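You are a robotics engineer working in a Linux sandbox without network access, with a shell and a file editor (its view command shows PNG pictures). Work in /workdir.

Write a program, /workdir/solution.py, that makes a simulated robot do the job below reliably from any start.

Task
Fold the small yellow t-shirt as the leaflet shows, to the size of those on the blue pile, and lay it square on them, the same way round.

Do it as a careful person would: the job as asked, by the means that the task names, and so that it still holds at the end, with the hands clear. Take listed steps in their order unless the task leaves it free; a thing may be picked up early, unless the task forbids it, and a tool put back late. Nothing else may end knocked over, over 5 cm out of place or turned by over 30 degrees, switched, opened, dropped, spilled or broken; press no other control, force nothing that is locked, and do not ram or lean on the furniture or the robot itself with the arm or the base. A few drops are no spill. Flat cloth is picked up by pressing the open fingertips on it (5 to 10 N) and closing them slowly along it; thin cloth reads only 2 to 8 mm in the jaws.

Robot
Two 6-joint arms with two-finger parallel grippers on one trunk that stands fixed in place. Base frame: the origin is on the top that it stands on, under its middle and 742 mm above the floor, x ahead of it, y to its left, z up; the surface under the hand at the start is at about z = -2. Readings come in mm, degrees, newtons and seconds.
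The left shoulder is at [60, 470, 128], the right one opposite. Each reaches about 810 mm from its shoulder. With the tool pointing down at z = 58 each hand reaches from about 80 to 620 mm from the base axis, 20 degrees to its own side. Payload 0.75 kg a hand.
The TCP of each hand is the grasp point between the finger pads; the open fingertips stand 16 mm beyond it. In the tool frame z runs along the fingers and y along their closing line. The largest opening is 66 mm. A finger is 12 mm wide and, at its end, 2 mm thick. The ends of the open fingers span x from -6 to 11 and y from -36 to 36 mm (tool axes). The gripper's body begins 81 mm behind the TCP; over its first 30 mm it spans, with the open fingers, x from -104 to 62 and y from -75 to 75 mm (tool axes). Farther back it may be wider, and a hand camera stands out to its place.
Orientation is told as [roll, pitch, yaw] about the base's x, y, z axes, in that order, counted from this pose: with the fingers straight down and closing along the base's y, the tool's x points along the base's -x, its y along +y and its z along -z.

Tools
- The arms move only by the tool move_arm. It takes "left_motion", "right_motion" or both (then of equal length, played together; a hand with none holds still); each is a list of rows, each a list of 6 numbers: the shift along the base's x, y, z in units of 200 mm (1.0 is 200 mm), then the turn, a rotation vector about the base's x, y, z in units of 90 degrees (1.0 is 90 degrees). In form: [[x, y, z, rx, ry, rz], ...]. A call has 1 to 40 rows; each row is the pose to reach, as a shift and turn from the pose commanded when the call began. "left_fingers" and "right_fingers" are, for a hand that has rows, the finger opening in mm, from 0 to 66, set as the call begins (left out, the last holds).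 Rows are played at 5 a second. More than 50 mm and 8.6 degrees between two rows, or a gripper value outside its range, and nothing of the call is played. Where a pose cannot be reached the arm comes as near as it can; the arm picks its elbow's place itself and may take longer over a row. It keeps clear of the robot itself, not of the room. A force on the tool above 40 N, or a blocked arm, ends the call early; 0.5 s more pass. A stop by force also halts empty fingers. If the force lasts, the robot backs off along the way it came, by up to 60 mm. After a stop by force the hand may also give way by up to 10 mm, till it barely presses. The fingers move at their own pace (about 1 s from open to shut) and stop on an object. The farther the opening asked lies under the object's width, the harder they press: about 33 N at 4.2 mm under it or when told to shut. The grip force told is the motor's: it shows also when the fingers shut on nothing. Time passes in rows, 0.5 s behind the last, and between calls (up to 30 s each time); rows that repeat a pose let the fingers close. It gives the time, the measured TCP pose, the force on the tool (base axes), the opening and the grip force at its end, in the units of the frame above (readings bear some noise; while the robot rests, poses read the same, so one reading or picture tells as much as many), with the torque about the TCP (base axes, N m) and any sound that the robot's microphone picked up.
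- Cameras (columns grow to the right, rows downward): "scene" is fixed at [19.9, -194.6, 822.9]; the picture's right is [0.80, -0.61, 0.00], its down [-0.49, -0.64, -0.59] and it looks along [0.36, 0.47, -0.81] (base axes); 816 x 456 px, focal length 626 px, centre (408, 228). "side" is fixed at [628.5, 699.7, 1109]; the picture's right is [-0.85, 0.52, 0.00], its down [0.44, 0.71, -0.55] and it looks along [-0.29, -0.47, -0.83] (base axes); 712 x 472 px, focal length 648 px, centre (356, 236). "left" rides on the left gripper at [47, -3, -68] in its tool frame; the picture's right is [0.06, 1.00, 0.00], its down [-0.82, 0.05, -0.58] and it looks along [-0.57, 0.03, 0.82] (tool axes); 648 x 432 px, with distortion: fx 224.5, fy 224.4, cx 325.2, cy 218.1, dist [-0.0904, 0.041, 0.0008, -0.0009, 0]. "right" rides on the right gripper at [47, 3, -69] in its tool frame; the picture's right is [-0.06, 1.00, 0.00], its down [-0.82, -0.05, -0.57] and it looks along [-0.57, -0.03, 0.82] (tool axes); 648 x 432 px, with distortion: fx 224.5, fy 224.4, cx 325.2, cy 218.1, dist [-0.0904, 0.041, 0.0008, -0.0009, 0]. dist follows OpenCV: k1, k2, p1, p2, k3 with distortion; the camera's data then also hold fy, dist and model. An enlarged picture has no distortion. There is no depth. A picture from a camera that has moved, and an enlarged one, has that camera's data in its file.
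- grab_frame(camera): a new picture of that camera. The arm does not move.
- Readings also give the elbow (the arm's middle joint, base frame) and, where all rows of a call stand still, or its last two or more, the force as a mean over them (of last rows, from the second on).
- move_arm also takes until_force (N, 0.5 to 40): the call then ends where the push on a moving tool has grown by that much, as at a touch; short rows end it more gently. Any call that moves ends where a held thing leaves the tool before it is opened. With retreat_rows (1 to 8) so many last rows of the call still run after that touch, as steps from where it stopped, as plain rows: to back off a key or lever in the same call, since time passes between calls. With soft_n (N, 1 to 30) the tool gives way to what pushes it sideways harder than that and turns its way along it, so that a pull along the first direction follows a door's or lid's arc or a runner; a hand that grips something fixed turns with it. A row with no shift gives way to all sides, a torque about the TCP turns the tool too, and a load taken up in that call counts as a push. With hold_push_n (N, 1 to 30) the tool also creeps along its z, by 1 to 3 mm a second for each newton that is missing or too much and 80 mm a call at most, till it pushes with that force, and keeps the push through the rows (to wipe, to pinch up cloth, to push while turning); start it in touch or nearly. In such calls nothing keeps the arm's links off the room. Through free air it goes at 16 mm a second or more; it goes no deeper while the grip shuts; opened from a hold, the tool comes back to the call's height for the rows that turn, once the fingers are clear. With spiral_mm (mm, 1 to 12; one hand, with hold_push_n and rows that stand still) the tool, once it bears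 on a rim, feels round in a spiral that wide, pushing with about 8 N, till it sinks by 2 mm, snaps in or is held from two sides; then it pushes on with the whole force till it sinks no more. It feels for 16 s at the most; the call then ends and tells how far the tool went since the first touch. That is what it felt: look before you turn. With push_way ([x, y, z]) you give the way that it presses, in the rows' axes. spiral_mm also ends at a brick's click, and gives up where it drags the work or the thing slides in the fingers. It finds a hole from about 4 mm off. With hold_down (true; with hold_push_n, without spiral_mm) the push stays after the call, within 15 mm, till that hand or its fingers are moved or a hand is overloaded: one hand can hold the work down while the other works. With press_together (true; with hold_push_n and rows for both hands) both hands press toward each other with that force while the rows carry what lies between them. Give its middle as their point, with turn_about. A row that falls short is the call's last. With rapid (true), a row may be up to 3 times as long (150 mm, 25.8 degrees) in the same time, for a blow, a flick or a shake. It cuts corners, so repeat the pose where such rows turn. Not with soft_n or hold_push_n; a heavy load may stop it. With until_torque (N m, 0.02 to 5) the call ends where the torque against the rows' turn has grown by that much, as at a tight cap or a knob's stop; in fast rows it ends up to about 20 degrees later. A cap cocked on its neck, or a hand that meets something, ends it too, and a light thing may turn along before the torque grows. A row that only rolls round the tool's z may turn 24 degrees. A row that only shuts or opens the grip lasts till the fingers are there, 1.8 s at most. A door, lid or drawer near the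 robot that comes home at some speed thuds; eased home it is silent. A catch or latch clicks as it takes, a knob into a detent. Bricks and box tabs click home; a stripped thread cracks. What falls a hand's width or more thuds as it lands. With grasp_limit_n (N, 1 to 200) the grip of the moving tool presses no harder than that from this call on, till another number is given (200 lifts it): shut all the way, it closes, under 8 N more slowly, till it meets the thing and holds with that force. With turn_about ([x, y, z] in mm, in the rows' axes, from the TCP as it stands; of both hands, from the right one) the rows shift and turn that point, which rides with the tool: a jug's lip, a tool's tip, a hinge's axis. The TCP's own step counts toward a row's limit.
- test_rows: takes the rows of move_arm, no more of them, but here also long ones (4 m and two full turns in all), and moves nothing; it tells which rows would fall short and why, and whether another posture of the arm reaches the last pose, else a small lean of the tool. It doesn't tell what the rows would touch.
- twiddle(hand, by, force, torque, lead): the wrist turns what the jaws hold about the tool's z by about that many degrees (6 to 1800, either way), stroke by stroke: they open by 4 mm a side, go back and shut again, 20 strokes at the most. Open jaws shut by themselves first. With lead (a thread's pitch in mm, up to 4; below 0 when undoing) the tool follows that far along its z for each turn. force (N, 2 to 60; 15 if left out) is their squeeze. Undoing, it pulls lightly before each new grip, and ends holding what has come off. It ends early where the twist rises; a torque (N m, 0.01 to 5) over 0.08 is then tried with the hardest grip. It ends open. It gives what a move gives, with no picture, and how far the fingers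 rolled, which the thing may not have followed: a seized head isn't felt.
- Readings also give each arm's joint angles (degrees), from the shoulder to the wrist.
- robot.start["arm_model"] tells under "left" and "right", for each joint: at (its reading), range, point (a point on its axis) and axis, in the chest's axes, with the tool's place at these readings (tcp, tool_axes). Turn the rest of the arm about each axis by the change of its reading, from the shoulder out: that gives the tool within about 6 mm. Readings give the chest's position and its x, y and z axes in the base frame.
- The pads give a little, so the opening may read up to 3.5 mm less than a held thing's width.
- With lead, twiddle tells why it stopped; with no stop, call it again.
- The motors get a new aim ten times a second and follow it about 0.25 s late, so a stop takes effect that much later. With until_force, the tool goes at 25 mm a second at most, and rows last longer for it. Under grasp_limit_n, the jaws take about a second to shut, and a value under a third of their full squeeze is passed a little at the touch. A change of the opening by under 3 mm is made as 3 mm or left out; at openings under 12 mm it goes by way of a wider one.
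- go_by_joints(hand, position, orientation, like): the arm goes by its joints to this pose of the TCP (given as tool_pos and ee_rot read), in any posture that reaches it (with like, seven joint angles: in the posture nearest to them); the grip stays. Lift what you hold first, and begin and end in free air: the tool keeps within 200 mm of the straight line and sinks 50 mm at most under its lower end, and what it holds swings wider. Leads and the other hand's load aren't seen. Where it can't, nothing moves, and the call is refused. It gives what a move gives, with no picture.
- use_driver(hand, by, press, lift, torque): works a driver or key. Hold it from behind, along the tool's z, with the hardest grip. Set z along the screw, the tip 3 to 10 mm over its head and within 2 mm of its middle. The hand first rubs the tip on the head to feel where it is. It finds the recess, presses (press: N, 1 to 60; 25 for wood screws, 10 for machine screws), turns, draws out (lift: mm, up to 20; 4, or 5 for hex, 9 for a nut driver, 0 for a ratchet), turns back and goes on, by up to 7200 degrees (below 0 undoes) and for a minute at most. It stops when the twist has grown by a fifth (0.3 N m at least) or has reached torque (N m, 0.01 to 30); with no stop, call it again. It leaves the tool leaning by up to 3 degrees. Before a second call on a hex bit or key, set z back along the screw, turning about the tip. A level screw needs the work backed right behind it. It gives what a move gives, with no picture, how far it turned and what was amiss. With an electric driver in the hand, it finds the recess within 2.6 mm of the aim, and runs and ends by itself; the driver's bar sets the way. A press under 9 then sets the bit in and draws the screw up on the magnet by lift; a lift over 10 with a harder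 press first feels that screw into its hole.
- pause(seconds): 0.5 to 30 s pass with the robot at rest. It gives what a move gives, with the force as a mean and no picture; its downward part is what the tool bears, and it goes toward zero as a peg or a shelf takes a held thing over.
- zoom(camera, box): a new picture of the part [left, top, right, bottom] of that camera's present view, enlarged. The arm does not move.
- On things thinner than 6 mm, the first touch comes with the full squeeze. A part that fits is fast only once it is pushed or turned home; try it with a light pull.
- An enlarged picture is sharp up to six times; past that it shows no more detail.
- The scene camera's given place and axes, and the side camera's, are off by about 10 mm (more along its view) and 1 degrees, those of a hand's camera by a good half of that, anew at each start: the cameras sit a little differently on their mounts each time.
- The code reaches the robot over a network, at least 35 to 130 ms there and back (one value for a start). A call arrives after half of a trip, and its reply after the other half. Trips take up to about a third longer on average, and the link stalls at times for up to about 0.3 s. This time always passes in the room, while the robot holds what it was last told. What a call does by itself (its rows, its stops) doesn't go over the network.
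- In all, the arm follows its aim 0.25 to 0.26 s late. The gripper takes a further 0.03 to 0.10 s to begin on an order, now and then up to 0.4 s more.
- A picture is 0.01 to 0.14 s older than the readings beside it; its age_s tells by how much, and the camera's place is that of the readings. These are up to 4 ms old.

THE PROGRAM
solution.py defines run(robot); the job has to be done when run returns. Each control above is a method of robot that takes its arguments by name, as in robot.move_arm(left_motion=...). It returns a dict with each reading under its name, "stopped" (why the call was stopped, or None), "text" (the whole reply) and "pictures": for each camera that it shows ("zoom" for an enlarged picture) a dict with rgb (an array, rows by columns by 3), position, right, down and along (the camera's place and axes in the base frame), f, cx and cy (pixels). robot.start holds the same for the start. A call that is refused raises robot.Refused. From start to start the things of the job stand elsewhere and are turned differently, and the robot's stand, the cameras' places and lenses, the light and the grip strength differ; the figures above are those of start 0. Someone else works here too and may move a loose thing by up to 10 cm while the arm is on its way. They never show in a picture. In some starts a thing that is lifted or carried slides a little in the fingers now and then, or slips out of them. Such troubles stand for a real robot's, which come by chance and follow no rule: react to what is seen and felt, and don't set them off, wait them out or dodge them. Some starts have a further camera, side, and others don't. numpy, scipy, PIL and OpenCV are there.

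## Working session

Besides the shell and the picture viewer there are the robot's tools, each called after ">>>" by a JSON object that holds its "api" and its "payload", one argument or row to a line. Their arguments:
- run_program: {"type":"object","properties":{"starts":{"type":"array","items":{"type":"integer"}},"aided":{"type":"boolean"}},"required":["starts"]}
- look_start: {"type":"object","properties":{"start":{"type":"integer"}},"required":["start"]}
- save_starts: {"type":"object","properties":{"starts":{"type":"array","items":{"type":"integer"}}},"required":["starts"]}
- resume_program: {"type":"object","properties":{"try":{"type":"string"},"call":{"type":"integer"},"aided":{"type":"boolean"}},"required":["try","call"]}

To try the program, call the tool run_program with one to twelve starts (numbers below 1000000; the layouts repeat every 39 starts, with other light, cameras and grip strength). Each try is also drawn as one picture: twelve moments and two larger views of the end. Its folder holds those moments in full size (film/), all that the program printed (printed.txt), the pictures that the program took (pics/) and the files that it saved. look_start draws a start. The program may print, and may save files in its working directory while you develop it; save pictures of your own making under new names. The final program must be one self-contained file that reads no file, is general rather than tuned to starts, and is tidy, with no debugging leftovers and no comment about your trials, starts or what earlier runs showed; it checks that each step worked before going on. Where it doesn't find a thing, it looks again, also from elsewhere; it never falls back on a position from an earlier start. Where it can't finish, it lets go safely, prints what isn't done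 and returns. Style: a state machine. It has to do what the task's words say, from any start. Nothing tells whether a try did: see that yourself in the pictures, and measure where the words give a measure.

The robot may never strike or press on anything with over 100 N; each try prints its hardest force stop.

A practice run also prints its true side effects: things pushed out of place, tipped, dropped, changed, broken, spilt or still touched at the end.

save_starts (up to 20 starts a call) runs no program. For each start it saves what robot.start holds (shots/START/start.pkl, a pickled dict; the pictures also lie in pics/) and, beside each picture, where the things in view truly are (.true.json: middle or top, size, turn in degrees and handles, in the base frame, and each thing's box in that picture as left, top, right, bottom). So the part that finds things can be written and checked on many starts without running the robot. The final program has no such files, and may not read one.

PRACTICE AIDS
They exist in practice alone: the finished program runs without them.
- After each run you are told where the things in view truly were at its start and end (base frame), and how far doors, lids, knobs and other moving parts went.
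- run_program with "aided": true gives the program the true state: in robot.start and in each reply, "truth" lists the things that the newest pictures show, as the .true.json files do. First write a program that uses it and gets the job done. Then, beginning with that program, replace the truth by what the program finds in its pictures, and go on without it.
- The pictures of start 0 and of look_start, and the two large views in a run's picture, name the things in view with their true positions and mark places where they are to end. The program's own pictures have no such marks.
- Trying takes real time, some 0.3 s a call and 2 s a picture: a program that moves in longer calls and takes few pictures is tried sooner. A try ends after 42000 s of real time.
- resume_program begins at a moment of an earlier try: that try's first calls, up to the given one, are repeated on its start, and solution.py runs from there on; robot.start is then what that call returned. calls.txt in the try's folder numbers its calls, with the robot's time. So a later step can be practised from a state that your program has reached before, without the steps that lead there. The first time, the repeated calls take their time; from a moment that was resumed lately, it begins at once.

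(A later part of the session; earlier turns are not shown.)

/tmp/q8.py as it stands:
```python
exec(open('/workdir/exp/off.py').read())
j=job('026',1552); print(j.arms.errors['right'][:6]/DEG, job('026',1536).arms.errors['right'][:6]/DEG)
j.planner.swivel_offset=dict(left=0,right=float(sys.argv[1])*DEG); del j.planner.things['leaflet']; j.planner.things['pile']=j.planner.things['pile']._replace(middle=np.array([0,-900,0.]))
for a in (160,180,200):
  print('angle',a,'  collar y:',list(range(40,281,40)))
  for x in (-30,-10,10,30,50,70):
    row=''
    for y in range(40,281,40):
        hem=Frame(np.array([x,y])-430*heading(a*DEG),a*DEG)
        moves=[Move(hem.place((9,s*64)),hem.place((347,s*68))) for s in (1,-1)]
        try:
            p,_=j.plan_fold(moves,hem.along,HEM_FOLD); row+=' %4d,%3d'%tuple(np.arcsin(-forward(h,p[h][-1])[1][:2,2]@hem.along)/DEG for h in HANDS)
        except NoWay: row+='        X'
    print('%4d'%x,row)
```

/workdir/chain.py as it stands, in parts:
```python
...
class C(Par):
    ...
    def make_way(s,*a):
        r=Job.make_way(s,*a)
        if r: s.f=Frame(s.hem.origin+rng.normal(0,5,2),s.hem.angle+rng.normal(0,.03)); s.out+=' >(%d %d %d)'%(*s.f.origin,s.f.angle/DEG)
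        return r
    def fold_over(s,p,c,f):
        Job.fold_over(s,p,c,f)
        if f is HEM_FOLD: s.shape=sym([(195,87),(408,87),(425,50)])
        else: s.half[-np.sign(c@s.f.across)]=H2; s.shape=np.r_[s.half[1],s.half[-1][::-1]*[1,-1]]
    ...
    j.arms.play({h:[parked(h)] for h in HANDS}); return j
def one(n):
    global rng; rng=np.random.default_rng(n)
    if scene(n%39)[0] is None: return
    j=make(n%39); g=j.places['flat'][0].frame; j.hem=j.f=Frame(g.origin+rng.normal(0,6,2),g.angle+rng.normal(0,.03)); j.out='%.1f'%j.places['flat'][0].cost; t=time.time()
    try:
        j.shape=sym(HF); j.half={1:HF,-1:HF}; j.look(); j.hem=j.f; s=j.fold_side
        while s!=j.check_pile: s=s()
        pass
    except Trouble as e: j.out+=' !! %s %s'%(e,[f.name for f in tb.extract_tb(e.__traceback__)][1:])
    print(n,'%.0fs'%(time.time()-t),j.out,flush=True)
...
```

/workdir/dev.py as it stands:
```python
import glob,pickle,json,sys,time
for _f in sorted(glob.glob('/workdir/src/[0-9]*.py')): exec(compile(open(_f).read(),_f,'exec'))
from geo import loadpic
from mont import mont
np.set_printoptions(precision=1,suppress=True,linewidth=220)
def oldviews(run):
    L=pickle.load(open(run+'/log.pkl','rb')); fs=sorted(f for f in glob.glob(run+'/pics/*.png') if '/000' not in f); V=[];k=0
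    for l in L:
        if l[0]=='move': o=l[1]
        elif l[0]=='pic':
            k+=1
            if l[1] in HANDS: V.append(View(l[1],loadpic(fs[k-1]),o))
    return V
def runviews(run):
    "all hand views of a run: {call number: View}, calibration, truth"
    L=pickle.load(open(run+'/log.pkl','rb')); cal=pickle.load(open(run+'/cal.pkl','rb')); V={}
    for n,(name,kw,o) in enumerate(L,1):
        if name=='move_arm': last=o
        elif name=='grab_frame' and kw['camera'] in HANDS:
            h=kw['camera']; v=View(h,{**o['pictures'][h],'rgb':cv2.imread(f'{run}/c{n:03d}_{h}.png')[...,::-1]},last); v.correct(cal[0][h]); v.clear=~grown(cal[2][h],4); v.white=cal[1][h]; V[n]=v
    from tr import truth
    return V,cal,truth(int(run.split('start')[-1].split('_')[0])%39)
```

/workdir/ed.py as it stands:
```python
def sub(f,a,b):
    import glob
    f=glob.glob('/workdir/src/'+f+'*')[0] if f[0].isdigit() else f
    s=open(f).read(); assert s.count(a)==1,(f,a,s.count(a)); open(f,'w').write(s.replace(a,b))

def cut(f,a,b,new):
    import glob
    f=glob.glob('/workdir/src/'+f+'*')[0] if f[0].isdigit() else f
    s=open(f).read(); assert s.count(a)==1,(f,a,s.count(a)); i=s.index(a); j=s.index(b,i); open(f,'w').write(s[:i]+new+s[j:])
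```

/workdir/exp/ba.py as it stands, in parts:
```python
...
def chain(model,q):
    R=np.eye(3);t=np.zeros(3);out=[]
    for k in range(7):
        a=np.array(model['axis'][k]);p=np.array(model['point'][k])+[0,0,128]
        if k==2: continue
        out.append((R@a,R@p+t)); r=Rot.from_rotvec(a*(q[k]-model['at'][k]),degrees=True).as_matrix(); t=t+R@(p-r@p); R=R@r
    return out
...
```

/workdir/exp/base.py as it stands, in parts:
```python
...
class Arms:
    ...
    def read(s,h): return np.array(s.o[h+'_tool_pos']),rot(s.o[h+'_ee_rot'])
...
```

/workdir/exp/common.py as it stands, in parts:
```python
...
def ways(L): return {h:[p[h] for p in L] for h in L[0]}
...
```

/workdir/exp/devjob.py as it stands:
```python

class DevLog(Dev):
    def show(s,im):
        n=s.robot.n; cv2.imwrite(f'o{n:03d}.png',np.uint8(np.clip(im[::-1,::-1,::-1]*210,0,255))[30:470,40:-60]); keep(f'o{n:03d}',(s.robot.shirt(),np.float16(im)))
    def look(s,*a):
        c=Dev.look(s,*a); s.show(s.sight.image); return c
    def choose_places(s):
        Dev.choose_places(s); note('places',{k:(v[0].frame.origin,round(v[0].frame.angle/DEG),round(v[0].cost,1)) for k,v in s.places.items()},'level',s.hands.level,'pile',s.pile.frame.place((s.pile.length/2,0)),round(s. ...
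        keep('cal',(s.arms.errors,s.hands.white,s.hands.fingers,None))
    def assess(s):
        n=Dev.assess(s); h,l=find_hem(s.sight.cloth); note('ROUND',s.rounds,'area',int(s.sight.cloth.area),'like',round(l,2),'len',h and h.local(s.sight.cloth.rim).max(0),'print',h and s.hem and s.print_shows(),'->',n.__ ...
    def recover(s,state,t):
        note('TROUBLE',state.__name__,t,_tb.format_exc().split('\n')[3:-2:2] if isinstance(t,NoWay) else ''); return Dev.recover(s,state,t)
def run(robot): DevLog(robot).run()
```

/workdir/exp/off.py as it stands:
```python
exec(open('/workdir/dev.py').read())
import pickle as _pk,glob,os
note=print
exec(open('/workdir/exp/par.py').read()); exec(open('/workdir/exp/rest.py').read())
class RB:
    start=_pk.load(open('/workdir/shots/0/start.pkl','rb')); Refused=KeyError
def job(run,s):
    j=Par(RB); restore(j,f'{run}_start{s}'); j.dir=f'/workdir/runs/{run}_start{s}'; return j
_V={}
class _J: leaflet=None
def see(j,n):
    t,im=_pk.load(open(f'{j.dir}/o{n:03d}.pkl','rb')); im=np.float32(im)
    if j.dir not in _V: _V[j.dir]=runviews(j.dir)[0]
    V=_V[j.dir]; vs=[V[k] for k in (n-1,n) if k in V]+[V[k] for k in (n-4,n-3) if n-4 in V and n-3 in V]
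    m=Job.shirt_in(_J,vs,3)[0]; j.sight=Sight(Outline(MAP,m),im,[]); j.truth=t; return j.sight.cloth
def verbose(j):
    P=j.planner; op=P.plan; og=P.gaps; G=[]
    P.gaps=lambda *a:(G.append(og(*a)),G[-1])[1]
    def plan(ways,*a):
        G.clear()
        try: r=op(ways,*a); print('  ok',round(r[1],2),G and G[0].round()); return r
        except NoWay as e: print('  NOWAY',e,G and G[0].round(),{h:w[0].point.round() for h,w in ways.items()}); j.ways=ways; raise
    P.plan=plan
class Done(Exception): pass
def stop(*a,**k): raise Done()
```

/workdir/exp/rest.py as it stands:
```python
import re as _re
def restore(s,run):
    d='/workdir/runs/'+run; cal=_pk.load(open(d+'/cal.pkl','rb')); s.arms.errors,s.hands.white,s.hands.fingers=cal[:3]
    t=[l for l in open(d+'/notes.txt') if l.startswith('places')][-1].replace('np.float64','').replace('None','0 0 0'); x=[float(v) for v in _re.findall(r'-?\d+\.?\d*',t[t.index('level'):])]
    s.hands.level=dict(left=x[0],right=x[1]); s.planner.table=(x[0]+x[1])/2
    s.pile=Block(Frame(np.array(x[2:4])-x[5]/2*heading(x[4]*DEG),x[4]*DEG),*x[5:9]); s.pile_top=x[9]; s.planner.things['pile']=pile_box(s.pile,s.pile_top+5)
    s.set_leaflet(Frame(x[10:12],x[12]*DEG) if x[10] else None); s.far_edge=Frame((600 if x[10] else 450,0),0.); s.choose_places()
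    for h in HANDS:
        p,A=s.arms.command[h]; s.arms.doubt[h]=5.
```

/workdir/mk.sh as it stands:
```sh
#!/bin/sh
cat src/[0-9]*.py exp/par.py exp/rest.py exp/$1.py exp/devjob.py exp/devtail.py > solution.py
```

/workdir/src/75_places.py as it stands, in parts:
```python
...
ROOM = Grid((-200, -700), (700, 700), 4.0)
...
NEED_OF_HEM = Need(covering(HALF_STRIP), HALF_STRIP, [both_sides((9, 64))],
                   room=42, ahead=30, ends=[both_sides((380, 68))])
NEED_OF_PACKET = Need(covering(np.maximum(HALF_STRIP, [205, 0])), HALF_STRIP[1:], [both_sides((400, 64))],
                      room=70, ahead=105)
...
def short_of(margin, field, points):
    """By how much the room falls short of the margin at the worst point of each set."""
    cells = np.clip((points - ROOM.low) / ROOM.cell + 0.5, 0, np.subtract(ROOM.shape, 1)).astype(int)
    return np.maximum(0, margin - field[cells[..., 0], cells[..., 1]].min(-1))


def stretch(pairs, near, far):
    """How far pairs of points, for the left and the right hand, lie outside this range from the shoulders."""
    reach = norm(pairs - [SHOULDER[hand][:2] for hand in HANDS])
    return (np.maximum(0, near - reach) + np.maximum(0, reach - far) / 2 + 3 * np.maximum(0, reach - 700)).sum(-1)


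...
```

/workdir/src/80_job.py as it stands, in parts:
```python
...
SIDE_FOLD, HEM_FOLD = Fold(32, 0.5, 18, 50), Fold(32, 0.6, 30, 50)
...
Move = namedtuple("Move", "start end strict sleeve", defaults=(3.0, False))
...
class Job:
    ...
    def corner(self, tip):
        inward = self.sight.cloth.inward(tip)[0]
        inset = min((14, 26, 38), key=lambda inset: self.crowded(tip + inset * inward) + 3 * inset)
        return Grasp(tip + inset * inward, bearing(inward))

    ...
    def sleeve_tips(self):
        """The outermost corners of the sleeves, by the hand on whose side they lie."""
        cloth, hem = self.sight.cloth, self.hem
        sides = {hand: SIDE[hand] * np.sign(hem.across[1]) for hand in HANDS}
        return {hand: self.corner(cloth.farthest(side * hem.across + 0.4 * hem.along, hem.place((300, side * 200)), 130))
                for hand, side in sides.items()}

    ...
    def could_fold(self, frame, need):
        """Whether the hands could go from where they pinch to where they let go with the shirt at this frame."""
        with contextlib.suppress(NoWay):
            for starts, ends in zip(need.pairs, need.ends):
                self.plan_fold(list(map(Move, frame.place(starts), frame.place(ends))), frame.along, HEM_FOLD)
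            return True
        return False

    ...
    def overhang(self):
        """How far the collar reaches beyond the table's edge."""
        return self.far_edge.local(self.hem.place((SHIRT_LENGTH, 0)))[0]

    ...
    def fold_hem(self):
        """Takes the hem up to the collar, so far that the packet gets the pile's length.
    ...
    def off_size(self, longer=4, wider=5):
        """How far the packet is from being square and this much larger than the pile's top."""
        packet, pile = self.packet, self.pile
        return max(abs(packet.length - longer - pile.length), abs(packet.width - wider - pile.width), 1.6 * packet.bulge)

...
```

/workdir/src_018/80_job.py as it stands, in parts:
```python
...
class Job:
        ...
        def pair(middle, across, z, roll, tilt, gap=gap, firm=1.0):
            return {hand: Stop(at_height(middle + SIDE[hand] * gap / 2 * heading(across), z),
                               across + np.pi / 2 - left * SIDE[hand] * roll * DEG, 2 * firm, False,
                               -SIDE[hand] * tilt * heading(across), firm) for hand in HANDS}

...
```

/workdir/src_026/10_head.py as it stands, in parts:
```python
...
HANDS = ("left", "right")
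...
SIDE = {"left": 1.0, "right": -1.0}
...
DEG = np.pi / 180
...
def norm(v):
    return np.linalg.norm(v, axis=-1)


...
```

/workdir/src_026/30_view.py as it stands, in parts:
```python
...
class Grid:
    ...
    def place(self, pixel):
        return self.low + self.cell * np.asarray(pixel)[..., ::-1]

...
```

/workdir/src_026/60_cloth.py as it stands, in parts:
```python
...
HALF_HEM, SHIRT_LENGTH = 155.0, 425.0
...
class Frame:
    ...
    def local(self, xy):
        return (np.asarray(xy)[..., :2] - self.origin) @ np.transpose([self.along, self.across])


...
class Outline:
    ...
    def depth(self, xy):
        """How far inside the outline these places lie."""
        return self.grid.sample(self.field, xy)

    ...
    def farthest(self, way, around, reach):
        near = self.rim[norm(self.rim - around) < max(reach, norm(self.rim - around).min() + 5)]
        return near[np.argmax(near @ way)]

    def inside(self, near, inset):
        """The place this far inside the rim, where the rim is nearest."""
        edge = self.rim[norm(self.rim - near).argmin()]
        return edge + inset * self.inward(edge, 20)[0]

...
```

View /workdir/v/a.png

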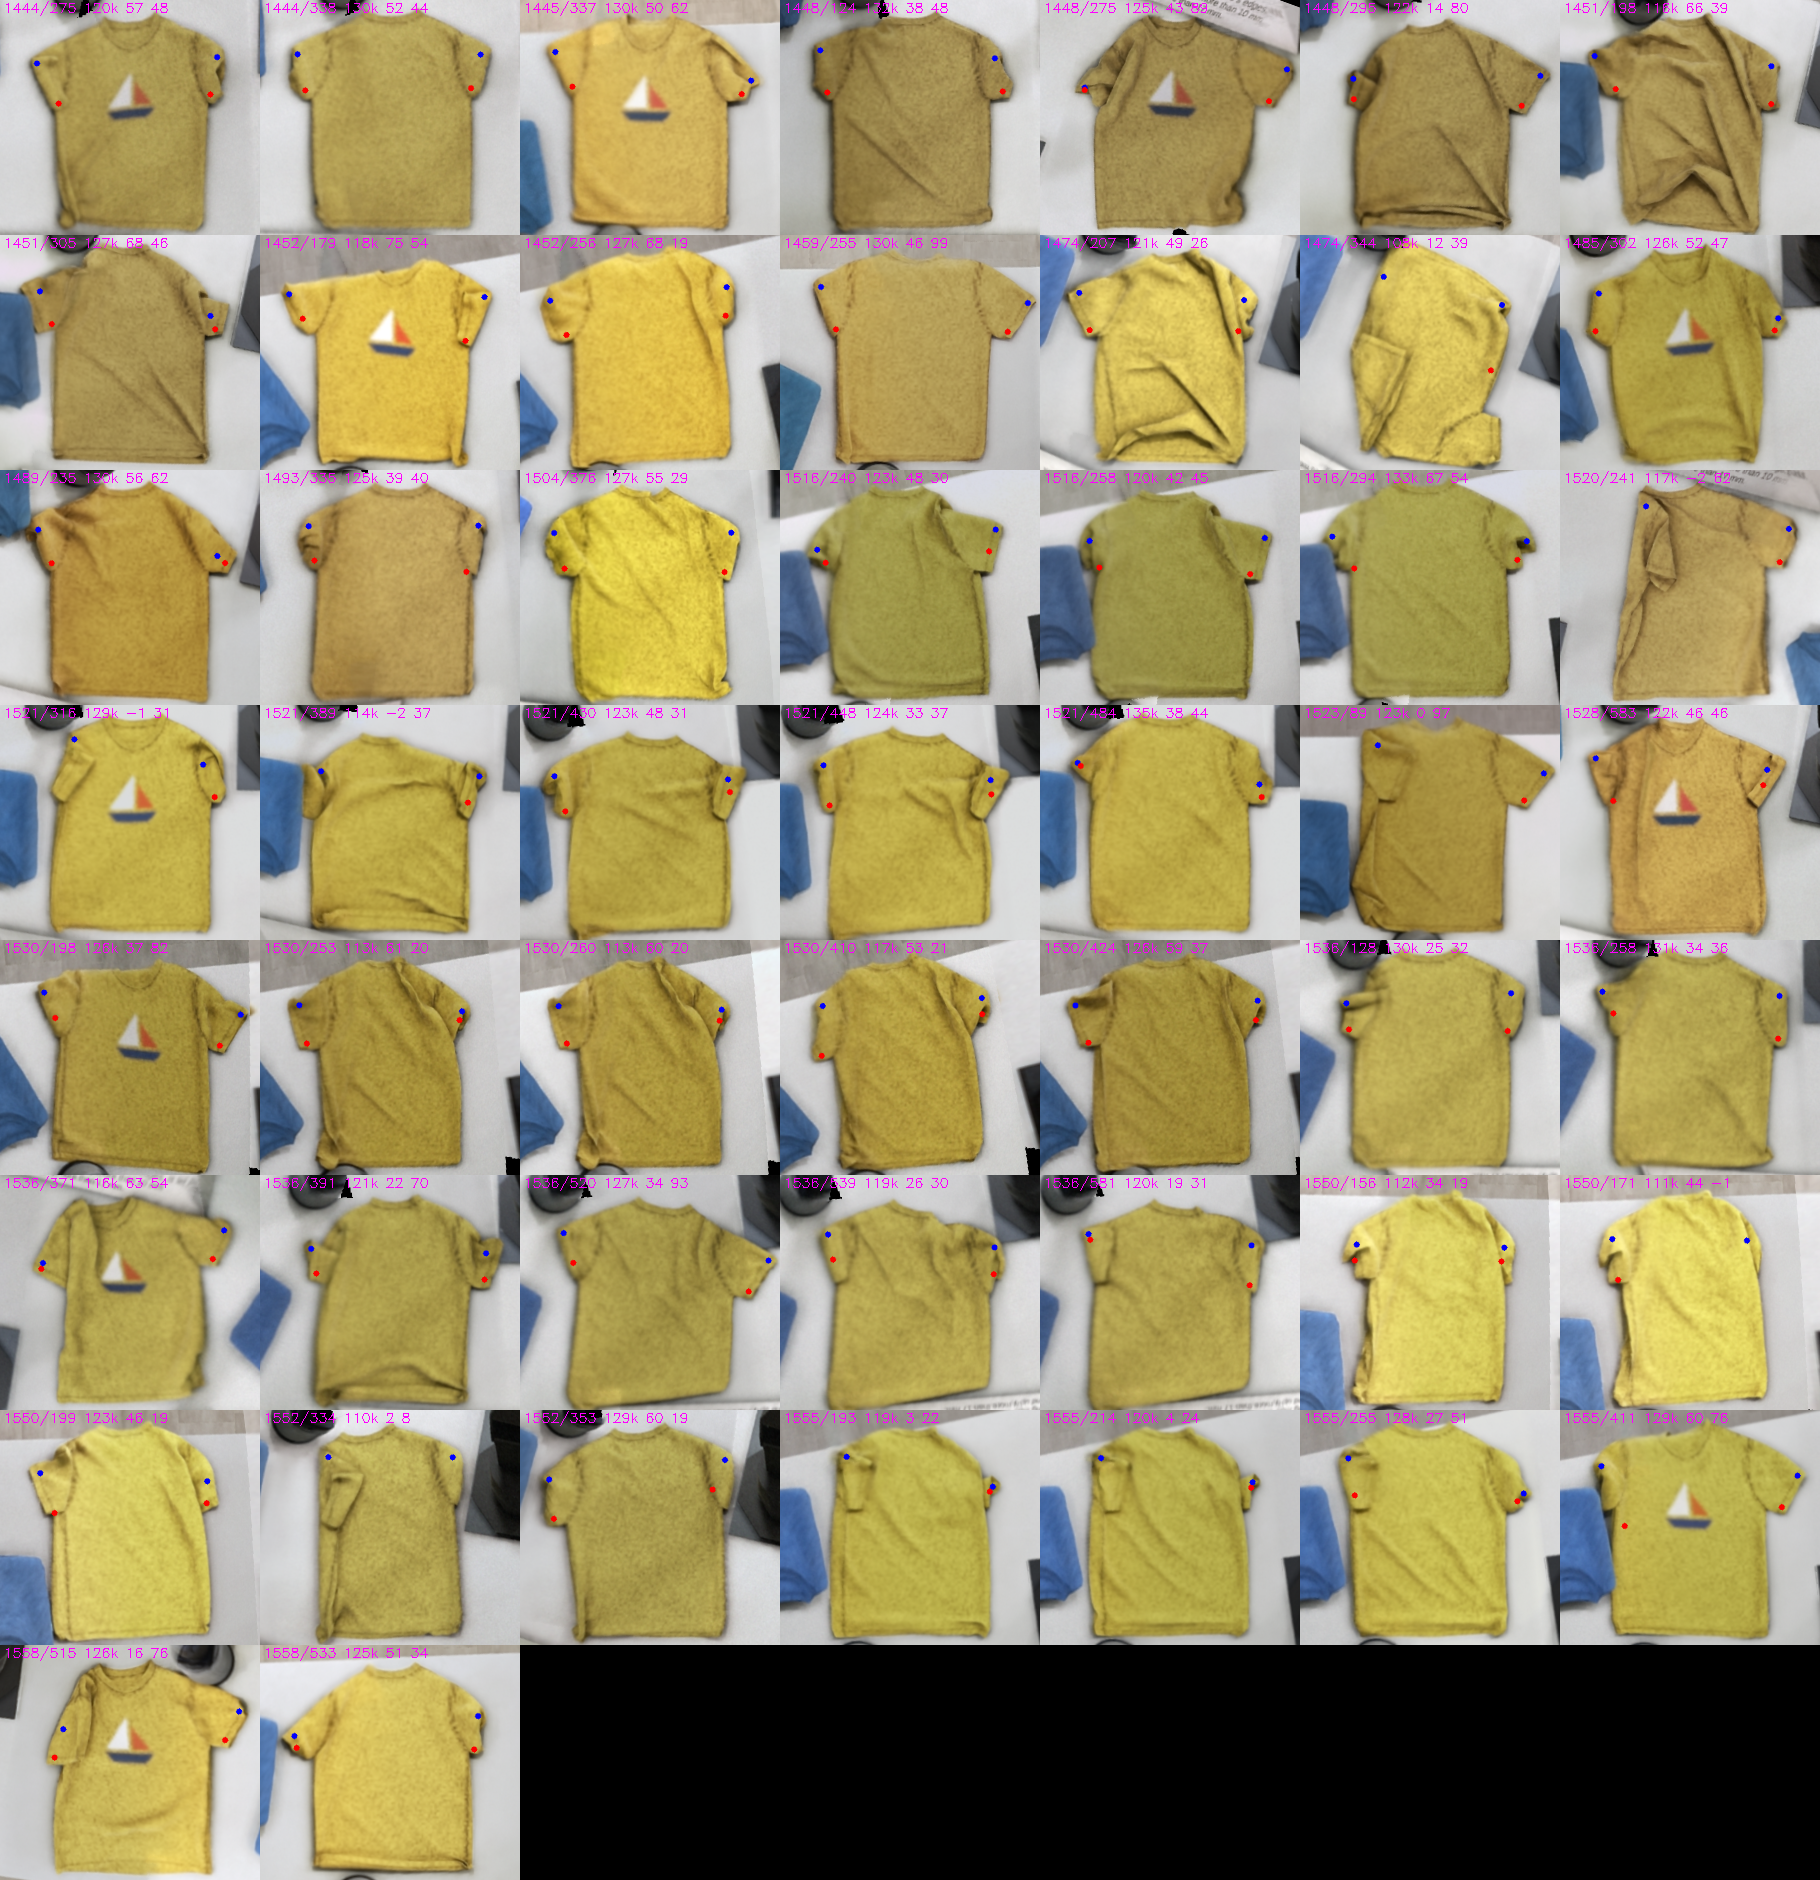

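```bash
cd /workdir && PYTHONPATH=. python3 - <<'EOF'
from ed import sub, cut
sub('80','''        if cloth.area < 85000 and likeness > 0.55''','''        if self.steps[-1] in (self.spread_by_ends, self.spread_by_sleeves):
            self.hung_square = 94000 < cloth.area < 116000 and likeness > 0.85
        if cloth.area < 85000 and likeness > 0.55''')
sub('80','''        return self.spread_by_sleeves if self.steps[-2:] == [self.lay_by_hem] * 2 else self.lay_by_hem
''','''        if self.steps[-1] != self.lay_by_hem:
            return self.lay_by_hem
        left, right = self.sleeve_tips().values()
        if norm(left.point - right.point) > 2 * HALF_HEM and tried(self.spread_by_sleeves) < 2:
            return self.spread_by_sleeves
        return self.lay_by_hem if tried(self.lay_by_hem) < 2 else self.string_out
''')
sub('80','''        """Whether the shirt has its full size and the shoulders lie where they should, as far as the table goes."""
''','''        """Whether the shirt has its full size and the shoulders lie where they should, as far as the table goes.

        More is asked of a shirt that has not hung square from its cuffs, whose front may be shifted against its back.
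        """
''')
sub('80','''cloth.area > 126000 and (cloth.depth(shoulders) + over_edge).min() > -25''','''(cloth.area > (130000 if self.hung_square else 136000) - 100 * self.rounds
                and (cloth.depth(shoulders) + over_edge).min() > -25)''')
sub('80','''        self.undone = "the shirt is not spread out"

''','''        self.hung_square, self.undone = False, "the shirt is not spread out"

''')
cut('80','''    def sleeve_tips(self):''','''    def far_pairs''','''    def sleeve_tips(self, upward=-0.2):
        """The outermost corners of the sleeves, lower or upper, by the hand on whose side they lie."""
        cloth, hem = self.sight.cloth, self.hem
        sides = {hand: SIDE[hand] * np.sign(hem.across[1]) for hand in HANDS}
        return {hand: self.corner(cloth.farthest(side * hem.across + upward * hem.along, hem.place((320, side * 200)), 120))
                for hand, side in sides.items()}

''')
sub('80','''self.sleeve_tips()["left" if''','''self.sleeve_tips(0.4)["left" if''')
EOF
python3 - <<'EOF'
import glob,re
for d in sorted(glob.glob('/workdir/runs/02[1-6]_*')):
    T=open(d+'/notes.txt').read().split('\n'); prev=None
    S=[(i,l) for i,l in enumerate(T) if l.startswith(('NOTE side','NOTE slide','ROUND','BLOCK packet'))]
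    for (i,a),(k,b) in zip(S,S[1:]):
        if a.startswith('NOTE side') and b.startswith('NOTE side') and a.split(']')[0]==b.split(']')[0]:
            pic=lambda i:[l for l in T[:i] if ' pic' in l][-1].split()[0][1:]
            nx=[l for m,l in S if m>k and l.startswith(('BLOCK','ROUND'))]
            print(d[14:],int(d[23:])%39,pic(i),pic(k),'\n  ',a[9:],'\n  ',b[9:],nx and nx[0][:70])
EOF
```

```text
021_start1332 6 184 197 
    [ 1 -1] [ 67  84  85  83  81 101 105] [ -89  -88  -83  -82 -143 -134 -100] [ -7 457] 
    [ 1 -1] [ 56  71  76  75  77 120 112] [-60 -92 -69 -73 -79 -83 -92] [ -6 455] ROUND 8 area 38756 like 0.93 len [220.4 108.1] print False -> string_o
021_start1347 21 137 151 
    [1] [ 87  88  85  87  87 106  86] [-159 -151 -159 -168 -223 -216 -175] [ -7 437] 
    [1] [78 82 87 83 80 82 78] [-155 -153 -147 -143 -170 -186 -151] [-15 438] BLOCK packet [303.9  -9.9] -178.6 [222.4 165.9   2.9   3. ]
021_start1347 21 170 180 
    [ 1 -1] [64 76 81 81 82 82 84] [ -79  -80  -79  -82  -82 -109  -89] [-13 433] 
    [ 1 -1] [67 76 82 81 81 81 81] [-77 -79 -80 -83 -82 -80 -78] [-13 433] BLOCK packet [303.9  -9.9] -178.6 [222.4 165.9   2.9   3. ]
023_start1404 0 149 165 
    [ 1 -1] [81 81 86 87 88 88 87] [ -84  -85  -86  -87 -137 -115  -90] [ -9 436] neck None 
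    [ 1 -1] [73 75 81 82 86 87 86] [-81 -80 -83 -83 -84 -85 -91] [ -3 437] neck None BLOCK packet [319 164] -175.4 [223 175   3   6] carry_to_pile
024_start1443 0 170 188 
    [ 1 -1] [84 84 87 90 88 89 82] [ -80  -83  -86  -89 -130 -122 -100] [ -3 433] neck -6.0 
    [ 1 -1] [83 82 86 88 86 86 80] [-82 -82 -87 -86 -86 -86 -92] [ -2 433] neck -8.0 BLOCK packet [325 154] 169.6 [237 182   3   8] carry_to_pile
024_start1443 0 380 398 
    [ 1 -1] [78 79 81 81 80 76 72] [ -78  -80  -81  -78 -130 -128  -76] [ -5 433] neck 0.0 
    [ 1 -1] [73 74 76 76 75 71 68] [-71 -75 -77 -72 -75 -72 -79] [ -4 434] neck -4.0 BLOCK packet [328 144] -179.3 [237 154   1   9] assess
024_start1474 31 148 165 
    [ 1 -1] [84 81 83 85 84 84 84] [ -76  -79  -85  -84 -142 -103  -84] [ -5 429] neck -22.0 
    [ 1 -1] [83 81 84 85 86 85 86] [-78 -80 -85 -84 -84 -87 -86] [ -4 430] neck -18.0 ROUND 6 area 70965 like 0.0 len None print None -> spread_by_ends
025_start1489 7 285 304 
    [ 1 -1] [77 80 83 84 84 84 86] [ -78  -78  -82  -91 -148 -150  -82] [-11 426] neck -6.0 
    [ 1 -1] [77 79 81 83 82 83 84] [-80 -79 -80 -84 -86 -81 -78] [ -7 427] neck -10.0 BLOCK packet [322 165] 176.9 [248 169   4  11] assess
026_start1521 0 166 185 
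    [ 1 -1] [82 85 84 83 89 87 86] [ -81  -79  -85  -85 -167 -134  -99] [ -7 429] neck -6.0 
    [ 1 -1] [79 82 79 76 83 83 80] [-76 -77 -81 -83 -80 -76 -90] [ -4 431] neck -14.0 BLOCK packet [315 147] 175.0 [232 169  12   3] assess
026_start1521 0 532 551 
    [ 1 -1] [88 90 93 95 94 90 86] [ -95  -90  -93  -93 -148 -153  -92] [ -2 431] neck -2.0 
    [ 1 -1] [88 89 90 91 89 87 83] [-88 -90 -90 -91 -90 -88 -86] [ -5 435] neck -4.0 BLOCK packet [311 150] -176.8 [231 181   3   5] carry_to_pile
026_start1528 7 188 206 
    [ 1 -1] [81 85 87 86 88 90 92] [ -84  -86  -83  -88 -102 -131  -92] [ -6 434] neck -2.0 
    [ 1 -1] [84 86 86 87 89 94 99] [-81 -85 -84 -89 -89 -88 -87] [ -3 436] neck 6.0 BLOCK packet [324 173] -173.4 [222 185   5   4] carry_to_pile
026_start1529 8 151 163 
    [ 1 -1] [87 87 87 85 87 89 84] [ -84  -88  -89  -84  -98 -110  -86] [ -1 437] neck None 
    [ 1 -1] [91 90 86 86 87 86 85] [-88 -89 -87 -86 -84 -86 -90] [ -2 439] neck -14.0 BLOCK packet [313 173] 180.0 [229 178   3   3] carry_to_pile
026_start1552 31 158 176 
    [ 1 -1] [82 83 83 83 83 85 85] [ -82  -80  -83  -84 -101 -130  -85] [ -5 428] neck -8.0 
    [ 1 -1] [81 83 82 82 83 84 85] [-83 -82 -81 -84 -83 -84 -87] [ -4 429] neck None ROUND 6 area 72123 like 0.0 len None print None -> spread_by_ends
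026_start1558 37 121 138 
    [1] [ 82  83  83  81  80 106 102] [-149 -148 -145 -146 -203 -210 -162] [ -4 436] neck 6.0 
    [1] [82 83 84 84 74 52 32] [-149 -148 -148 -148 -208 -210 -164] [ -3 435] neck None BLOCK packet [231 -14] -21.7 [251 185   3  22] assess
```

```bash
cd /workdir && PYTHONPATH=. python3 - <<'EOF'
from ed import sub, cut
sub('80','''        u = self.hem.local(point)[0]
        end = self.hem.place((325, -35 * side) if u > 270 else (u, 35 * side))
''','''        u, v = self.hem.local(point)
        end = self.hem.place((325, side * np.clip(3 * (118 - side * v), -35, 35)) if u > 270 else (u, 35 * side))
''')
sub('80','''self.off_size(12, -4) <''','''self.off_size(12, -4, 1.15) <''')
sub('80','''longer=4, wider=5):''','''longer=4, wider=5, bulging=1.6):''')
sub('80','''        return max(abs(packet.length - longer - pile.length), abs(packet.width - wider - pile.width), 1.6 * packet.bulge)''','''        return max(abs(packet.length - longer - pile.length), abs(packet.width - wider - pile.width),
                   bulging * packet.bulge)''')
EOF
./mk.sh e15; (time python3 chain.py all) 2>&1 | sort -n | cut -c1-200; cat fk.sh
```

```text
0 8s 4.5 r0,l0 >(463 148 201) >(426 359 230) r44,l0 >(433 168 200) >(387 179 178) r89,l89 >(504 152 177)
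real	3m20.637s
sys	0m6.600s
user	6m11.332s
1 8s 0.4 r-15,l0 >(488 -8 181) r59,l0 >(464 86 166) r-89,l75 >(514 86 167)
2 9s 0.7 l0,r0 >(69 24 -18) r0,l29 >(70 -12 -13) l-89,r-89 >(11 8 -13)
3 8s 1.7 r0,l0 >(459 140 200) r60,l0 >(422 166 178) r75,l-89 >(527 160 178)
4 8s 1.1 r29,l0 >(496 7 182) r59,l0 >(457 84 165) r-89,l75 >(508 77 167)
5 8s 0.4 r14,l0 >(497 -12 179) r59,l0 >(448 92 165) r-89,l-89 >(513 85 163)
6 8s 0.4 r0,l0 >(492 6 182) r59,l0 >(464 130 173) r-89,l-89 >(515 123 171)
7 8s 2.2 r14,l0 >(454 168 202) >(442 230 212) r59,l0 >(447 161 202) >(424 177 182) r75,l-89 >(509 170 181)
8 6s 3.6 r0,l0 >(450 177 207) >(432 228 213) r59,l0 >(369 230 183) >(373 146 172) !! the arms can do it in none of the ways ['fold_hem', 'fold_over', 'fold_over', 'first_possible']
9 9s 1.8 r29,l-14 >(69 -35 -23) r0,l60 >(65 -34 -19) l75,r-89 >(12 28 -16)
10 8s 0.4 l29,r0 >(496 1 183) r45,l0 >(477 100 179) r74,l-75 >(508 128 178)
11 8s 0.2 l-29,r0 >(487 -25 181) r45,l0 >(478 98 167) r75,l-89 >(501 98 167)
12 8s 1.1 r29,l0 >(492 15 179) >(482 -17 178) r60,l0 >(480 94 179) r74,l-75 >(511 119 178)
13 8s 1.5 r-15,l0 >(492 114 197) r60,l0 >(491 97 191) r75,l-89 >(510 100 190)
14 9s 0.4 r14,l0 >(467 74 194) >(437 236 216) r60,l0 >(452 156 204) >(416 188 179) r89,l89 >(506 161 179)
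15 8s 1.5 r-15,l0 >(462 139 202) >(436 223 210) r60,l0 >(462 163 200) >(428 184 180) r-89,l-89 >(516 179 183)
16 8s 0.7 l0,r0 >(78 9 -8) r0,l30 >(72 -8 -11) l89,r89 >(12 -7 -13)
17 9s 0.7 l0,r-14 >(63 18 0) r0,l30 >(66 -1 -1) l75,r-89 >(16 -13 0)
18 8s 1.0 r-30,l0 >(485 18 182) r60,l0 >(458 114 175) r-89,l-89 >(521 109 177)
19 8s 0.2 l-15,r0 >(493 -23 178) r60,l0 >(469 98 169) r-89,l-89 >(512 95 170)
20 9s 0.4 r14,l0 >(500 0 181) r59,l0 >(442 70 164) r-89,l-74 >(512 69 164)
21 9s 0.4 r0,l0 >(496 7 180) r75,l0 >(447 78 165) r89,l89 >(516 81 166)
22 9s 0.8 r15,l0 >(488 21 179) >(502 1 179) r75,l0 >(448 81 171) r-89,l-89 >(523 85 174)
23 9s 0.4 r14,l0 >(484 -22 176) r74,l0 >(460 98 167) r-89,l75 >(513 92 166)
25 9s 0.8 r15,l0 >(475 56 190) >(489 68 194) r45,l0 >(439 93 169) r89,l89 >(516 92 169)
26 8s 1.1 r29,l0 >(501 13 181) >(494 2 183) r44,l0 >(455 101 169) r-89,l-89 >(519 104 167)
27 8s 1.2 r-15,l0 >(467 114 196) r60,l0 >(451 147 175) r75,l-89 >(502 137 173)
28 8s 0.8 l30,r0 >(492 25 186) r44,l0 >(460 79 171) r89,l89 >(506 92 171)
29 7s 0.8 l0,r-15 >(68 -20 -10) r0,l45 l-89,r-89 >(13 -12 -9)
30 8s 1.0 l-15,r0 >(491 -18 182) >(479 19 182) r60,l0 >(480 62 168) r89,l89 >(515 63 169)
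31 8s 5.3 r29,l0 >(432 -40 156) >(397 -34 143) l0,r59 >(363 19 155) r-89,l-89 >(497 22 156)
32 9s 1.1 r29,l0 >(496 -6 176) >(499 12 178) r60,l0 >(450 62 168) r89,l-75 >(514 64 168)
33 8s 0.4 r14,l0 >(495 -28 182) >(488 4 185) r45,l0 >(475 109 179) r74,l89 >(513 126 180)
34 8s 1.8 l0,r0 >(62 -30 -20) r0,l59 >(72 -44 -15) l75,r-89 >(6 -19 -9)
35 8s 0.8 r-15,l0 >(498 17 181) r75,l0 >(441 61 162) r-89,l-89 >(508 58 159)
36 8s 0.4 r0,l0 >(493 2 184) r44,l0 >(472 105 178) r74,l-75 >(506 133 178)
37 8s 0.7 l0,r0 >(89 28 -21) r0,l-14 >(62 -19 -15) l-89,r-89 >(21 4 -13)
38 8s 1.0 r-14,l0 >(479 109 198) >(447 193 208) r60,l0 >(422 204 184) >(381 127 175) r89,l89 >(507 118 172)
#!/bin/bash
# dry runs, two at a time
printf '%s\n' "$@" | xargs -P2 -I{} sh -c 'OMP_NUM_THREADS=1 timeout 100 python3 fake.py {} 2>&1 | uniq | cut -c1-200 | tail -n 4 | sed "s/^/{}: /"'
```

```bash
cd /workdir && sed -i 's/^def one(n):/def one(n):\n    global j/' chain.py && cat > /tmp/q12.py <<'EOF'
import sys; sys.argv=sys.argv[:1]
exec(open('/workdir/chain.py').read())
src=open('exp/off.py').read(); exec(src[src.index('def verbose'):])
one(8); verbose(j); print(j.hem.origin,j.hem.angle/DEG,j.could_fold(j.hem,NEED_OF_HEM))
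try: j.fold_hem()
except NoWay: print({h:w[-1].point for h,w in j.ways.items()})
EOF
python3 /tmp/q12.py; python3 /tmp/q8.py 0 2>&1 | cut -c1-100
```

```text
8 6s 3.6 r0,l0 >(450 177 207) >(432 228 213) r59,l0 >(369 230 183) >(373 146 172) !! the arms can do it in none of the ways ['fold_hem', 'fold_over', 'fold_over', 'first_possible']
  NOWAY out of the right hand's reach [] {'left': array([357.,  85.,   0.]), 'right': array([374., 212.,   0.])}
  NOWAY no room for the hands [-17.  29.   6.] {'right': array([357.,  85.,   0.]), 'left': array([374., 212.,   0.])}
[374.4 146.9] 172.47047255024873 False
  NOWAY out of the right hand's reach [] {'left': array([356.,  80.,   0.]), 'right': array([374., 215.,   0.])}
  NOWAY no room for the hands [-11.  29.   9.] {'right': array([356.,  80.,   0.]), 'left': array([374., 215.,   0.])}
{'right': array([ 29.5, 120.2,  30. ]), 'left': array([ 48.2, 263. ,  30. ])}
[-1.3  0.   0.3  0.5  3.2  0.9] [ 1.7 -0.2  0.6 -5.4 -0.9 -0.4]
angle 160   collar y: [40, 80, 120, 160, 200, 240, 280]
 -30    10,  0        X        X        X   34,-19  -16, -9  -32,-14
 -10    10,  8        X        X    7,-18   18,-38  -18, -9  -33,-14
  10    13, -9        X   13,-19    0,  0   -8,-17  -18, -5  -16, -6
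  30    15, -5   15,-14    7, -4    1,  0   -5, -2    0,  0  -16,  0
  50    15,  0   15,-13   15,-15   16,-15    0, 13    0,  5  -16,  0
  70    14,  5   14,  2   15,  0    8, 17    0, 16    0, 15  -16,  8
angle 180   collar y: [40, 80, 120, 160, 200, 240, 280]
 -30    14, -8        X   33,-34   34,-18   51, -5   19,  0        X
 -10    10,  0   15,-29   16,-29   34,-20   51,  0        X        X
  10    15,  3   15,-15   16,-16   34,-14   35,  0        X        X
  30    15,  0    0,  0    0,  0   17,-14  -16, 15        X        X
  50     0, 10   15,  0    0,  5    0,  5    0, 15        X        X
  70    10, 15   10,  5    0,  6    0, 20        X        X        X
angle 200   collar y: [40, 80, 120, 160, 200, 240, 280]
 -30    29,  8   33,-29        X        X        X        X        X
 -10    29, -6   33, -6        X        X        X        X        X
  10    15,  7   31,  0        X        X        X        X        X
  30    15, 14        X        X        X        X        X        X
  50    15, 14        X        X        X        X        X        X
  70    15, 14        X        X        X        X        X        X
```

```bash
cd /workdir && PYTHONPATH=. python3 - <<'EOF'
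from ed import sub, cut
sub('75','''            cost += (np.minimum(stretch(pair, 230, 620), stretch(pair[:, ::-1], 230, 620)) / 28) ** 2
''','''            cost += ((np.minimum(stretch(pair, 230, 620), stretch(pair[:, ::-1], 230, 620)) / 28) ** 2
                     + (short_of(need.ahead, ROOM.xy[..., 0], pair) / 30) ** 2)
''')
sub('80','''(0.7, 3.0):''','''(0.7, 3.0, 30.0):''')
cut('80','''        cloth, hem, moves = self.sight.cloth, self.hem, []''','''        self.make_way(NEED_OF_PACKET)''','''        cloth, hem = self.sight.cloth, self.hem
        u, v = hem.local(cloth.rim).T
        at_hem, at_collar = np.r_[v[u < 25], 0], np.r_[v[abs(u - 360) < 10], 0]
        half, slip = np.clip(np.ptp(at_hem) / 2 - 16, 58, 68), 16 * (self.overhang() < 0)
        far = np.clip(u.max(), 424, 436) + 374 - slip - 2 * self.pile.length

        def move(side, aside):
            start = cloth.inside(hem.place((0, (at_hem.min() + at_hem.max()) / 2 + side * aside)), 9)
            end = far - hem.local(start)[0], (at_collar.min() + at_collar.max()) / 2 + side * (aside + 4)
            return Move(start, hem.place(end))

        self.fold_over([[move(side, half + wider) for side in (1, -1)] for wider in (0, 5, -5, 10)], hem.along, HEM_FOLD)
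''')
EOF
./mk.sh e15; (python3 chain.py 0 3 7 8 15 31 38 39 42 46 47 54 70 77 78 81 85 86 93 109 9 34 48 73) 2>&1 | sort -n | cut -c1-200; ./fk.sh 0 2 7 15 34 9
```

```text
0 10s 4.5 r0,l0 >(463 148 201) >(426 359 230) r44,l0 >(433 168 200) >(387 179 178) r89,l89 >(504 152 177)
3 8s 1.7 r0,l0 >(459 140 200) r60,l0 >(422 166 178) r75,l-89 >(527 160 178)
7 10s 2.2 r14,l0 >(454 168 202) >(442 230 212) r59,l0 >(447 161 202) >(424 177 182) r75,l-89 >(509 170 181)
8 10s 3.6 r0,l0 >(450 177 207) >(432 228 213) r59,l0 >(385 222 183) >(413 131 172) r-74,l-89 >(513 123 175)
9 8s 1.8 r29,l-14 >(69 -35 -23) r0,l60 >(65 -34 -19) l75,r-89 >(12 28 -16)
15 10s 1.5 r-15,l0 >(462 139 202) >(436 223 210) r60,l0 >(462 163 200) >(428 184 180) r-89,l-89 >(516 179 183)
31 9s 5.3 r29,l0 >(432 -40 156) >(397 -34 143) l0,r59 >(427 -3 150) r89,l89 >(492 22 156)
34 9s 1.8 l0,r0 >(62 -30 -20) r0,l59 >(72 -44 -15) l75,r-89 >(6 -19 -9)
38 11s 1.0 r-14,l0 >(479 109 198) >(447 193 208) r60,l0 >(422 204 184) >(450 78 170) r-89,l-89 >(505 69 167)
39 10s 4.5 r0,l0 >(458 147 200) >(426 356 229) r44,l0 >(439 176 199) >(404 182 187) r-89,l-89 >(507 192 189)
42 9s 1.7 r0,l0 >(472 141 199) >(454 195 208) r59,l0 >(403 203 185) r-89,l-89 >(507 209 185)
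46 8s 2.2 r14,l0 >(453 195 207) r59,l0 >(419 196 182) r75,l-89 >(510 182 181)
47 8s 3.6 r0,l0 >(449 175 205) r60,l0 >(416 194 185) r-89,l-89 >(509 194 186)
48 6s 1.8 r44,l-30 >(67 -33 -21) r0,l59 l75,r-89 >(15 43 -20)
54 10s 1.5 r-15,l0 >(475 146 204) >(436 233 216) r60,l0 >(451 167 197) >(412 168 181) r89,l89 >(509 160 183)
70 9s 5.3 r29,l0 >(429 -37 154) >(382 -23 140) l0,r-60 >(431 -25 152) r-89,l-74 >(482 -28 154)
73 10s 1.8 r29,l0 >(65 -35 -23) r0,l60 >(69 -48 -21) >(77 -57 -18) l74,r89 >(0 -3 -12)
77 8s 1.0 r-30,l0 >(469 104 194) r75,l0 >(441 137 171) r-89,l-89 >(502 113 174)
78 11s 4.5 r0,l0 >(442 174 203) >(423 338 233) r44,l0 >(365 155 204) >(465 142 187) r74,l89 >(519 144 189)
81 10s 1.7 r0,l0 >(465 136 198) >(454 197 208) r60,l0 >(411 205 185) >(451 79 171) r75,l-89 >(511 80 172)
85 10s 2.2 r15,l0 >(467 129 199) >(436 233 212) r59,l0 >(457 147 197) >(412 167 176) r89,l89 >(502 139 174)
86 7s 3.6 r0,l0 >(444 215 211) r60,l0 >(387 213 187) r-89,l-89 >(501 213 186)
93 8s 1.5 r-15,l0 >(467 147 200) r60,l0 >(450 172 186) r74,l89 >(512 181 187)
109 9s 5.3 r29,l0 >(428 -42 155) >(407 -41 145) l0,r60 >(411 -1 148) r89,l89 >(496 10 151)
2: Not done: the shirt is not folded neatly
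2: 2 2 time 859
0: Not done: the shirt is not folded neatly
0: 0 0 time 971
7: Not done: the shirt is not folded neatly
7: 7 7 time 903
15: Not done: the shirt is not folded neatly
15: 15 15 time 883
34: Not done: the shirt is not spread out
34: 34 34 time 859
9: Not done: the shirt is not spread out
9: 9 9 time 874
```

```bash
cd /workdir && PYTHONPATH=. python3 - <<'EOF'
from ed import sub, cut
sub('75','''    return (np.maximum(0, near - reach) + np.maximum(0, reach - far) / 2 + 3 * np.maximum(0, reach - 700)).sum(-1)
''','''    return np.maximum.reduce([0 * reach, near - reach, (reach - far) / 2, 3 * (reach - far) - 225]).sum(-1)
''')
sub('80','''(0.7, 3.0, 30.0):''','''(0.7, 5.0, 30.0):''')
EOF
./mk.sh e15; (python3 chain.py 0 3 7 8 15 31 38 39 42 46 47 54 70 77 78 81 85 86 93 109 9 34 48 73) 2>&1 | sort -n | cut -c1-200; grep -h "slide\|^places" runs/02[456]_start{1521,1552,1474,1443,1529,1528}/notes.txt 2>/dev/null | cut -c1-200 | sed -E "s/.*'flat'/flat/"
```

```text
0 9s 4.5 r0,l0 >(467 155 196) r75,l0 >(426 163 175) r74,l89 >(501 136 175)
3 9s 1.7 r0,l0 >(471 131 195) r60,l0 >(444 150 178) r-89,l-89 >(526 151 178)
7 8s 2.2 r14,l0 >(459 159 197) r59,l0 >(438 178 181) r75,l-89 >(507 181 182)
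8 8s 3.6 r0,l0 >(464 177 202) r59,l0 >(426 193 183) r-89,l-89 >(515 198 183)
9 7s 1.8 r29,l-14 >(69 -35 -23) r0,l60 l75,r-89 >(7 54 -24)
15 8s 1.5 r-15,l0 >(476 112 192) r59,l0 >(449 129 176) r89,l89 >(517 133 175)
31 8s 5.3 r29,l0 >(451 198 201) r59,l0 >(413 203 183) r89,l89 >(505 196 185)
34 9s 1.8 l0,r0 >(62 -30 -20) r0,l59 >(72 -44 -15) l75,r-89 >(6 -19 -9)
38 9s 1.0 r-14,l0 >(497 41 183) r60,l0 >(448 74 168) r-89,l-74 >(519 80 170)
39 9s 4.5 r0,l0 >(472 113 190) >(460 203 199) r60,l0 >(419 193 184) r-89,l-89 >(501 186 188)
42 8s 1.7 r0,l0 >(476 132 194) r59,l0 >(451 142 179) r89,l89 >(504 147 180)
46 8s 2.2 r14,l0 >(459 179 202) r59,l0 >(426 188 182) r75,l-89 >(510 182 181)
47 8s 3.6 r0,l0 >(454 175 200) r59,l0 >(424 176 180) r89,l89 >(500 168 181)
48 7s 1.8 r44,l-30 >(67 -33 -21) r0,l59 l75,r-89 >(15 43 -20)
54 10s 1.5 r-15,l0 >(500 94 189) r60,l0 >(425 97 171) r89,l89 >(513 108 166)
70 10s 5.3 r29,l0 >(467 169 194) >(467 177 200) r60,l0 >(412 182 182) r89,l89 >(503 179 184)
73 7s 1.8 r29,l0 >(65 -35 -23) r0,l60 l-89,r-89 >(-21 0 -21)
77 9s 1.0 r-30,l0 >(480 62 184) r59,l0 >(460 94 166) r-89,l75 >(504 86 169)
78 9s 4.5 r0,l0 >(458 156 193) r60,l0 >(425 172 183) r89,l89 >(504 174 184)
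81 9s 1.7 r0,l0 >(473 152 198) r60,l0 >(435 169 178) r-89,l-89 >(511 164 180)
85 9s 2.2 r15,l0 >(454 178 204) r60,l0 >(427 192 182) r74,l89 >(505 185 182)
86 8s 3.6 r0,l0 >(458 207 206) r60,l0 >(403 203 182) r-89,l-89 >(500 186 181)
93 9s 1.5 r-15,l0 >(489 121 190) r45,l0 >(413 119 171) r89,l89 >(515 120 172)
109 9s 5.3 r29,l0 >(457 188 200) r60,l0 >(413 191 180) r75,l-89 >(504 168 178)
flat: (array([444., 164.]), 180, np.float64(5.0))} level {'left': np.float64(-0.27
flat: (array([444., 164.]), 180, np.float64(5.0))} level {'left': np.float64(-0.27
flat: (array([444., 164.]), 180, np.float64(5.0))} level {'left': np.float64(-0.27
NOTE slide [461 145] 178 to [469  89] 178
NOTE slide [458 116] 184 to [418 121] 174
NOTE slide [422 121] 174 to [510 121] 174
NOTE slide [457 144] 179 to [466 129] 184
NOTE slide [466 140] 187 to [435 137] 177
NOTE slide [439 146] 180 to [503 146] 180
flat: (array([408., 248.]), 195, np.float64(5.3))} level {'left': np.float64(-4.15
flat: (array([456., 200.]), 185, np.float64(5.1))} level {'left': np.float64(-4.1599
flat: (array([408., 248.]), 195, np.float64(5.3))} level {'left': np.float64(-4.15
NOTE slide [424 236] -169 to [445 223] -154
NOTE slide [433 234] -153 to [390 240] -173
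NOTE slide [406 252] -168 to [458 194] -178
NOTE slide [455 189] -179 to [452 177] -164
NOTE slide [455 184] -163 to [423 188] -178
NOTE slide [427 194] -174 to [507 194] -174
flat: (array([408., 248.]), 195, np.float64(5.4))} level {'left': np.float64(-4.24
flat: (array([456., 200.]), 185, np.float64(5.1))} level {'left': np.float64(-4.2404
flat: (array([408., 248.]), 195, np.float64(5.4))} level {'left': np.float64(-4.24
NOTE slide [422 252] -168 to [459 195] -178
NOTE slide [464 186] -175 to [453 173] -165
NOTE slide [423 236] -164 to [438 229] -154
NOTE slide [435 245] -154 to [375 234] -174
flat: (array([444., 164.]), 180, np.float64(5.1))} level {'left': np.float64(-0.15
flat: (array([444., 164.]), 180, np.float64(5.0))} level {'left': np.float64(-0.15
flat: (array([444., 164.]), 180, np.float64(5.1))} level {'left': np.float64(-0.15
NOTE slide [451 165] -178 to [458 172] -183
NOTE slide [470 162] 177 to [465 133] 187
NOTE slide [460 153] 189 to [363 131] 169
NOTE slide [377 143] 173 to [513 127] 173
NOTE slide [460 147] 175 to [464 133] 185
NOTE slide [461 136] 187 to [431 141] 177
NOTE slide [440 151] 183 to [512 151] 183
flat: (array([420., 212.]), 190, np.float64(3.6))} level {'left': np.float64(-3.82
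flat: (array([420., 212.]), 190, np.float64(3.6))} level {'left': np.float64(-3.82
flat: (array([420., 212.]), 190, np.float64(3.6))} level {'left': np.float64(-3.82
NOTE slide [441 198] -171 to [468 169] -161
NOTE slide [463 179] -160 to [419 183] -180
NOTE slide [426 192] -175 to [506 192] -175
flat: (array([312., 152.]), 185, np.float64(21.8))} level {'left': np.float64(-8.4
flat: (array([468., 176.]), 185, np.float64(2.1))} level {'left': np.float64(-8.47038
flat: (array([432., 200.]), 190, np.float64(2.8))} level {'left': np.float64(-8.4703
NOTE slide [444 178] -174 to [453 182] -159
NOTE slide [447 195] -154 to [410 207] -174
NOTE slide [414 216] -169 to [510 216] -169
flat: (array([432., 200.]), 190, np.float64(2.2))} level {'left': np.float64(-8.4703
```

```bash
cd /workdir && ./mk.sh e15 && ./fk.sh 31 37 14 33 && rm -rf src_027 && cp -r src src_027 && python3 -c "print([1560+k for k in (7,9,15,34,37,31,14,25,28,32,33,35)])"
```

```text
37: Not done: the shirt is not spread out
37: 37 37 time 871
14: Not done: the shirt is not folded neatly
14: 14 14 time 887
33: Not done: the shirt is not folded neatly
33: 33 33 time 892
[1567, 1569, 1575, 1594, 1597, 1591, 1574, 1585, 1588, 1592, 1593, 1595]
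```

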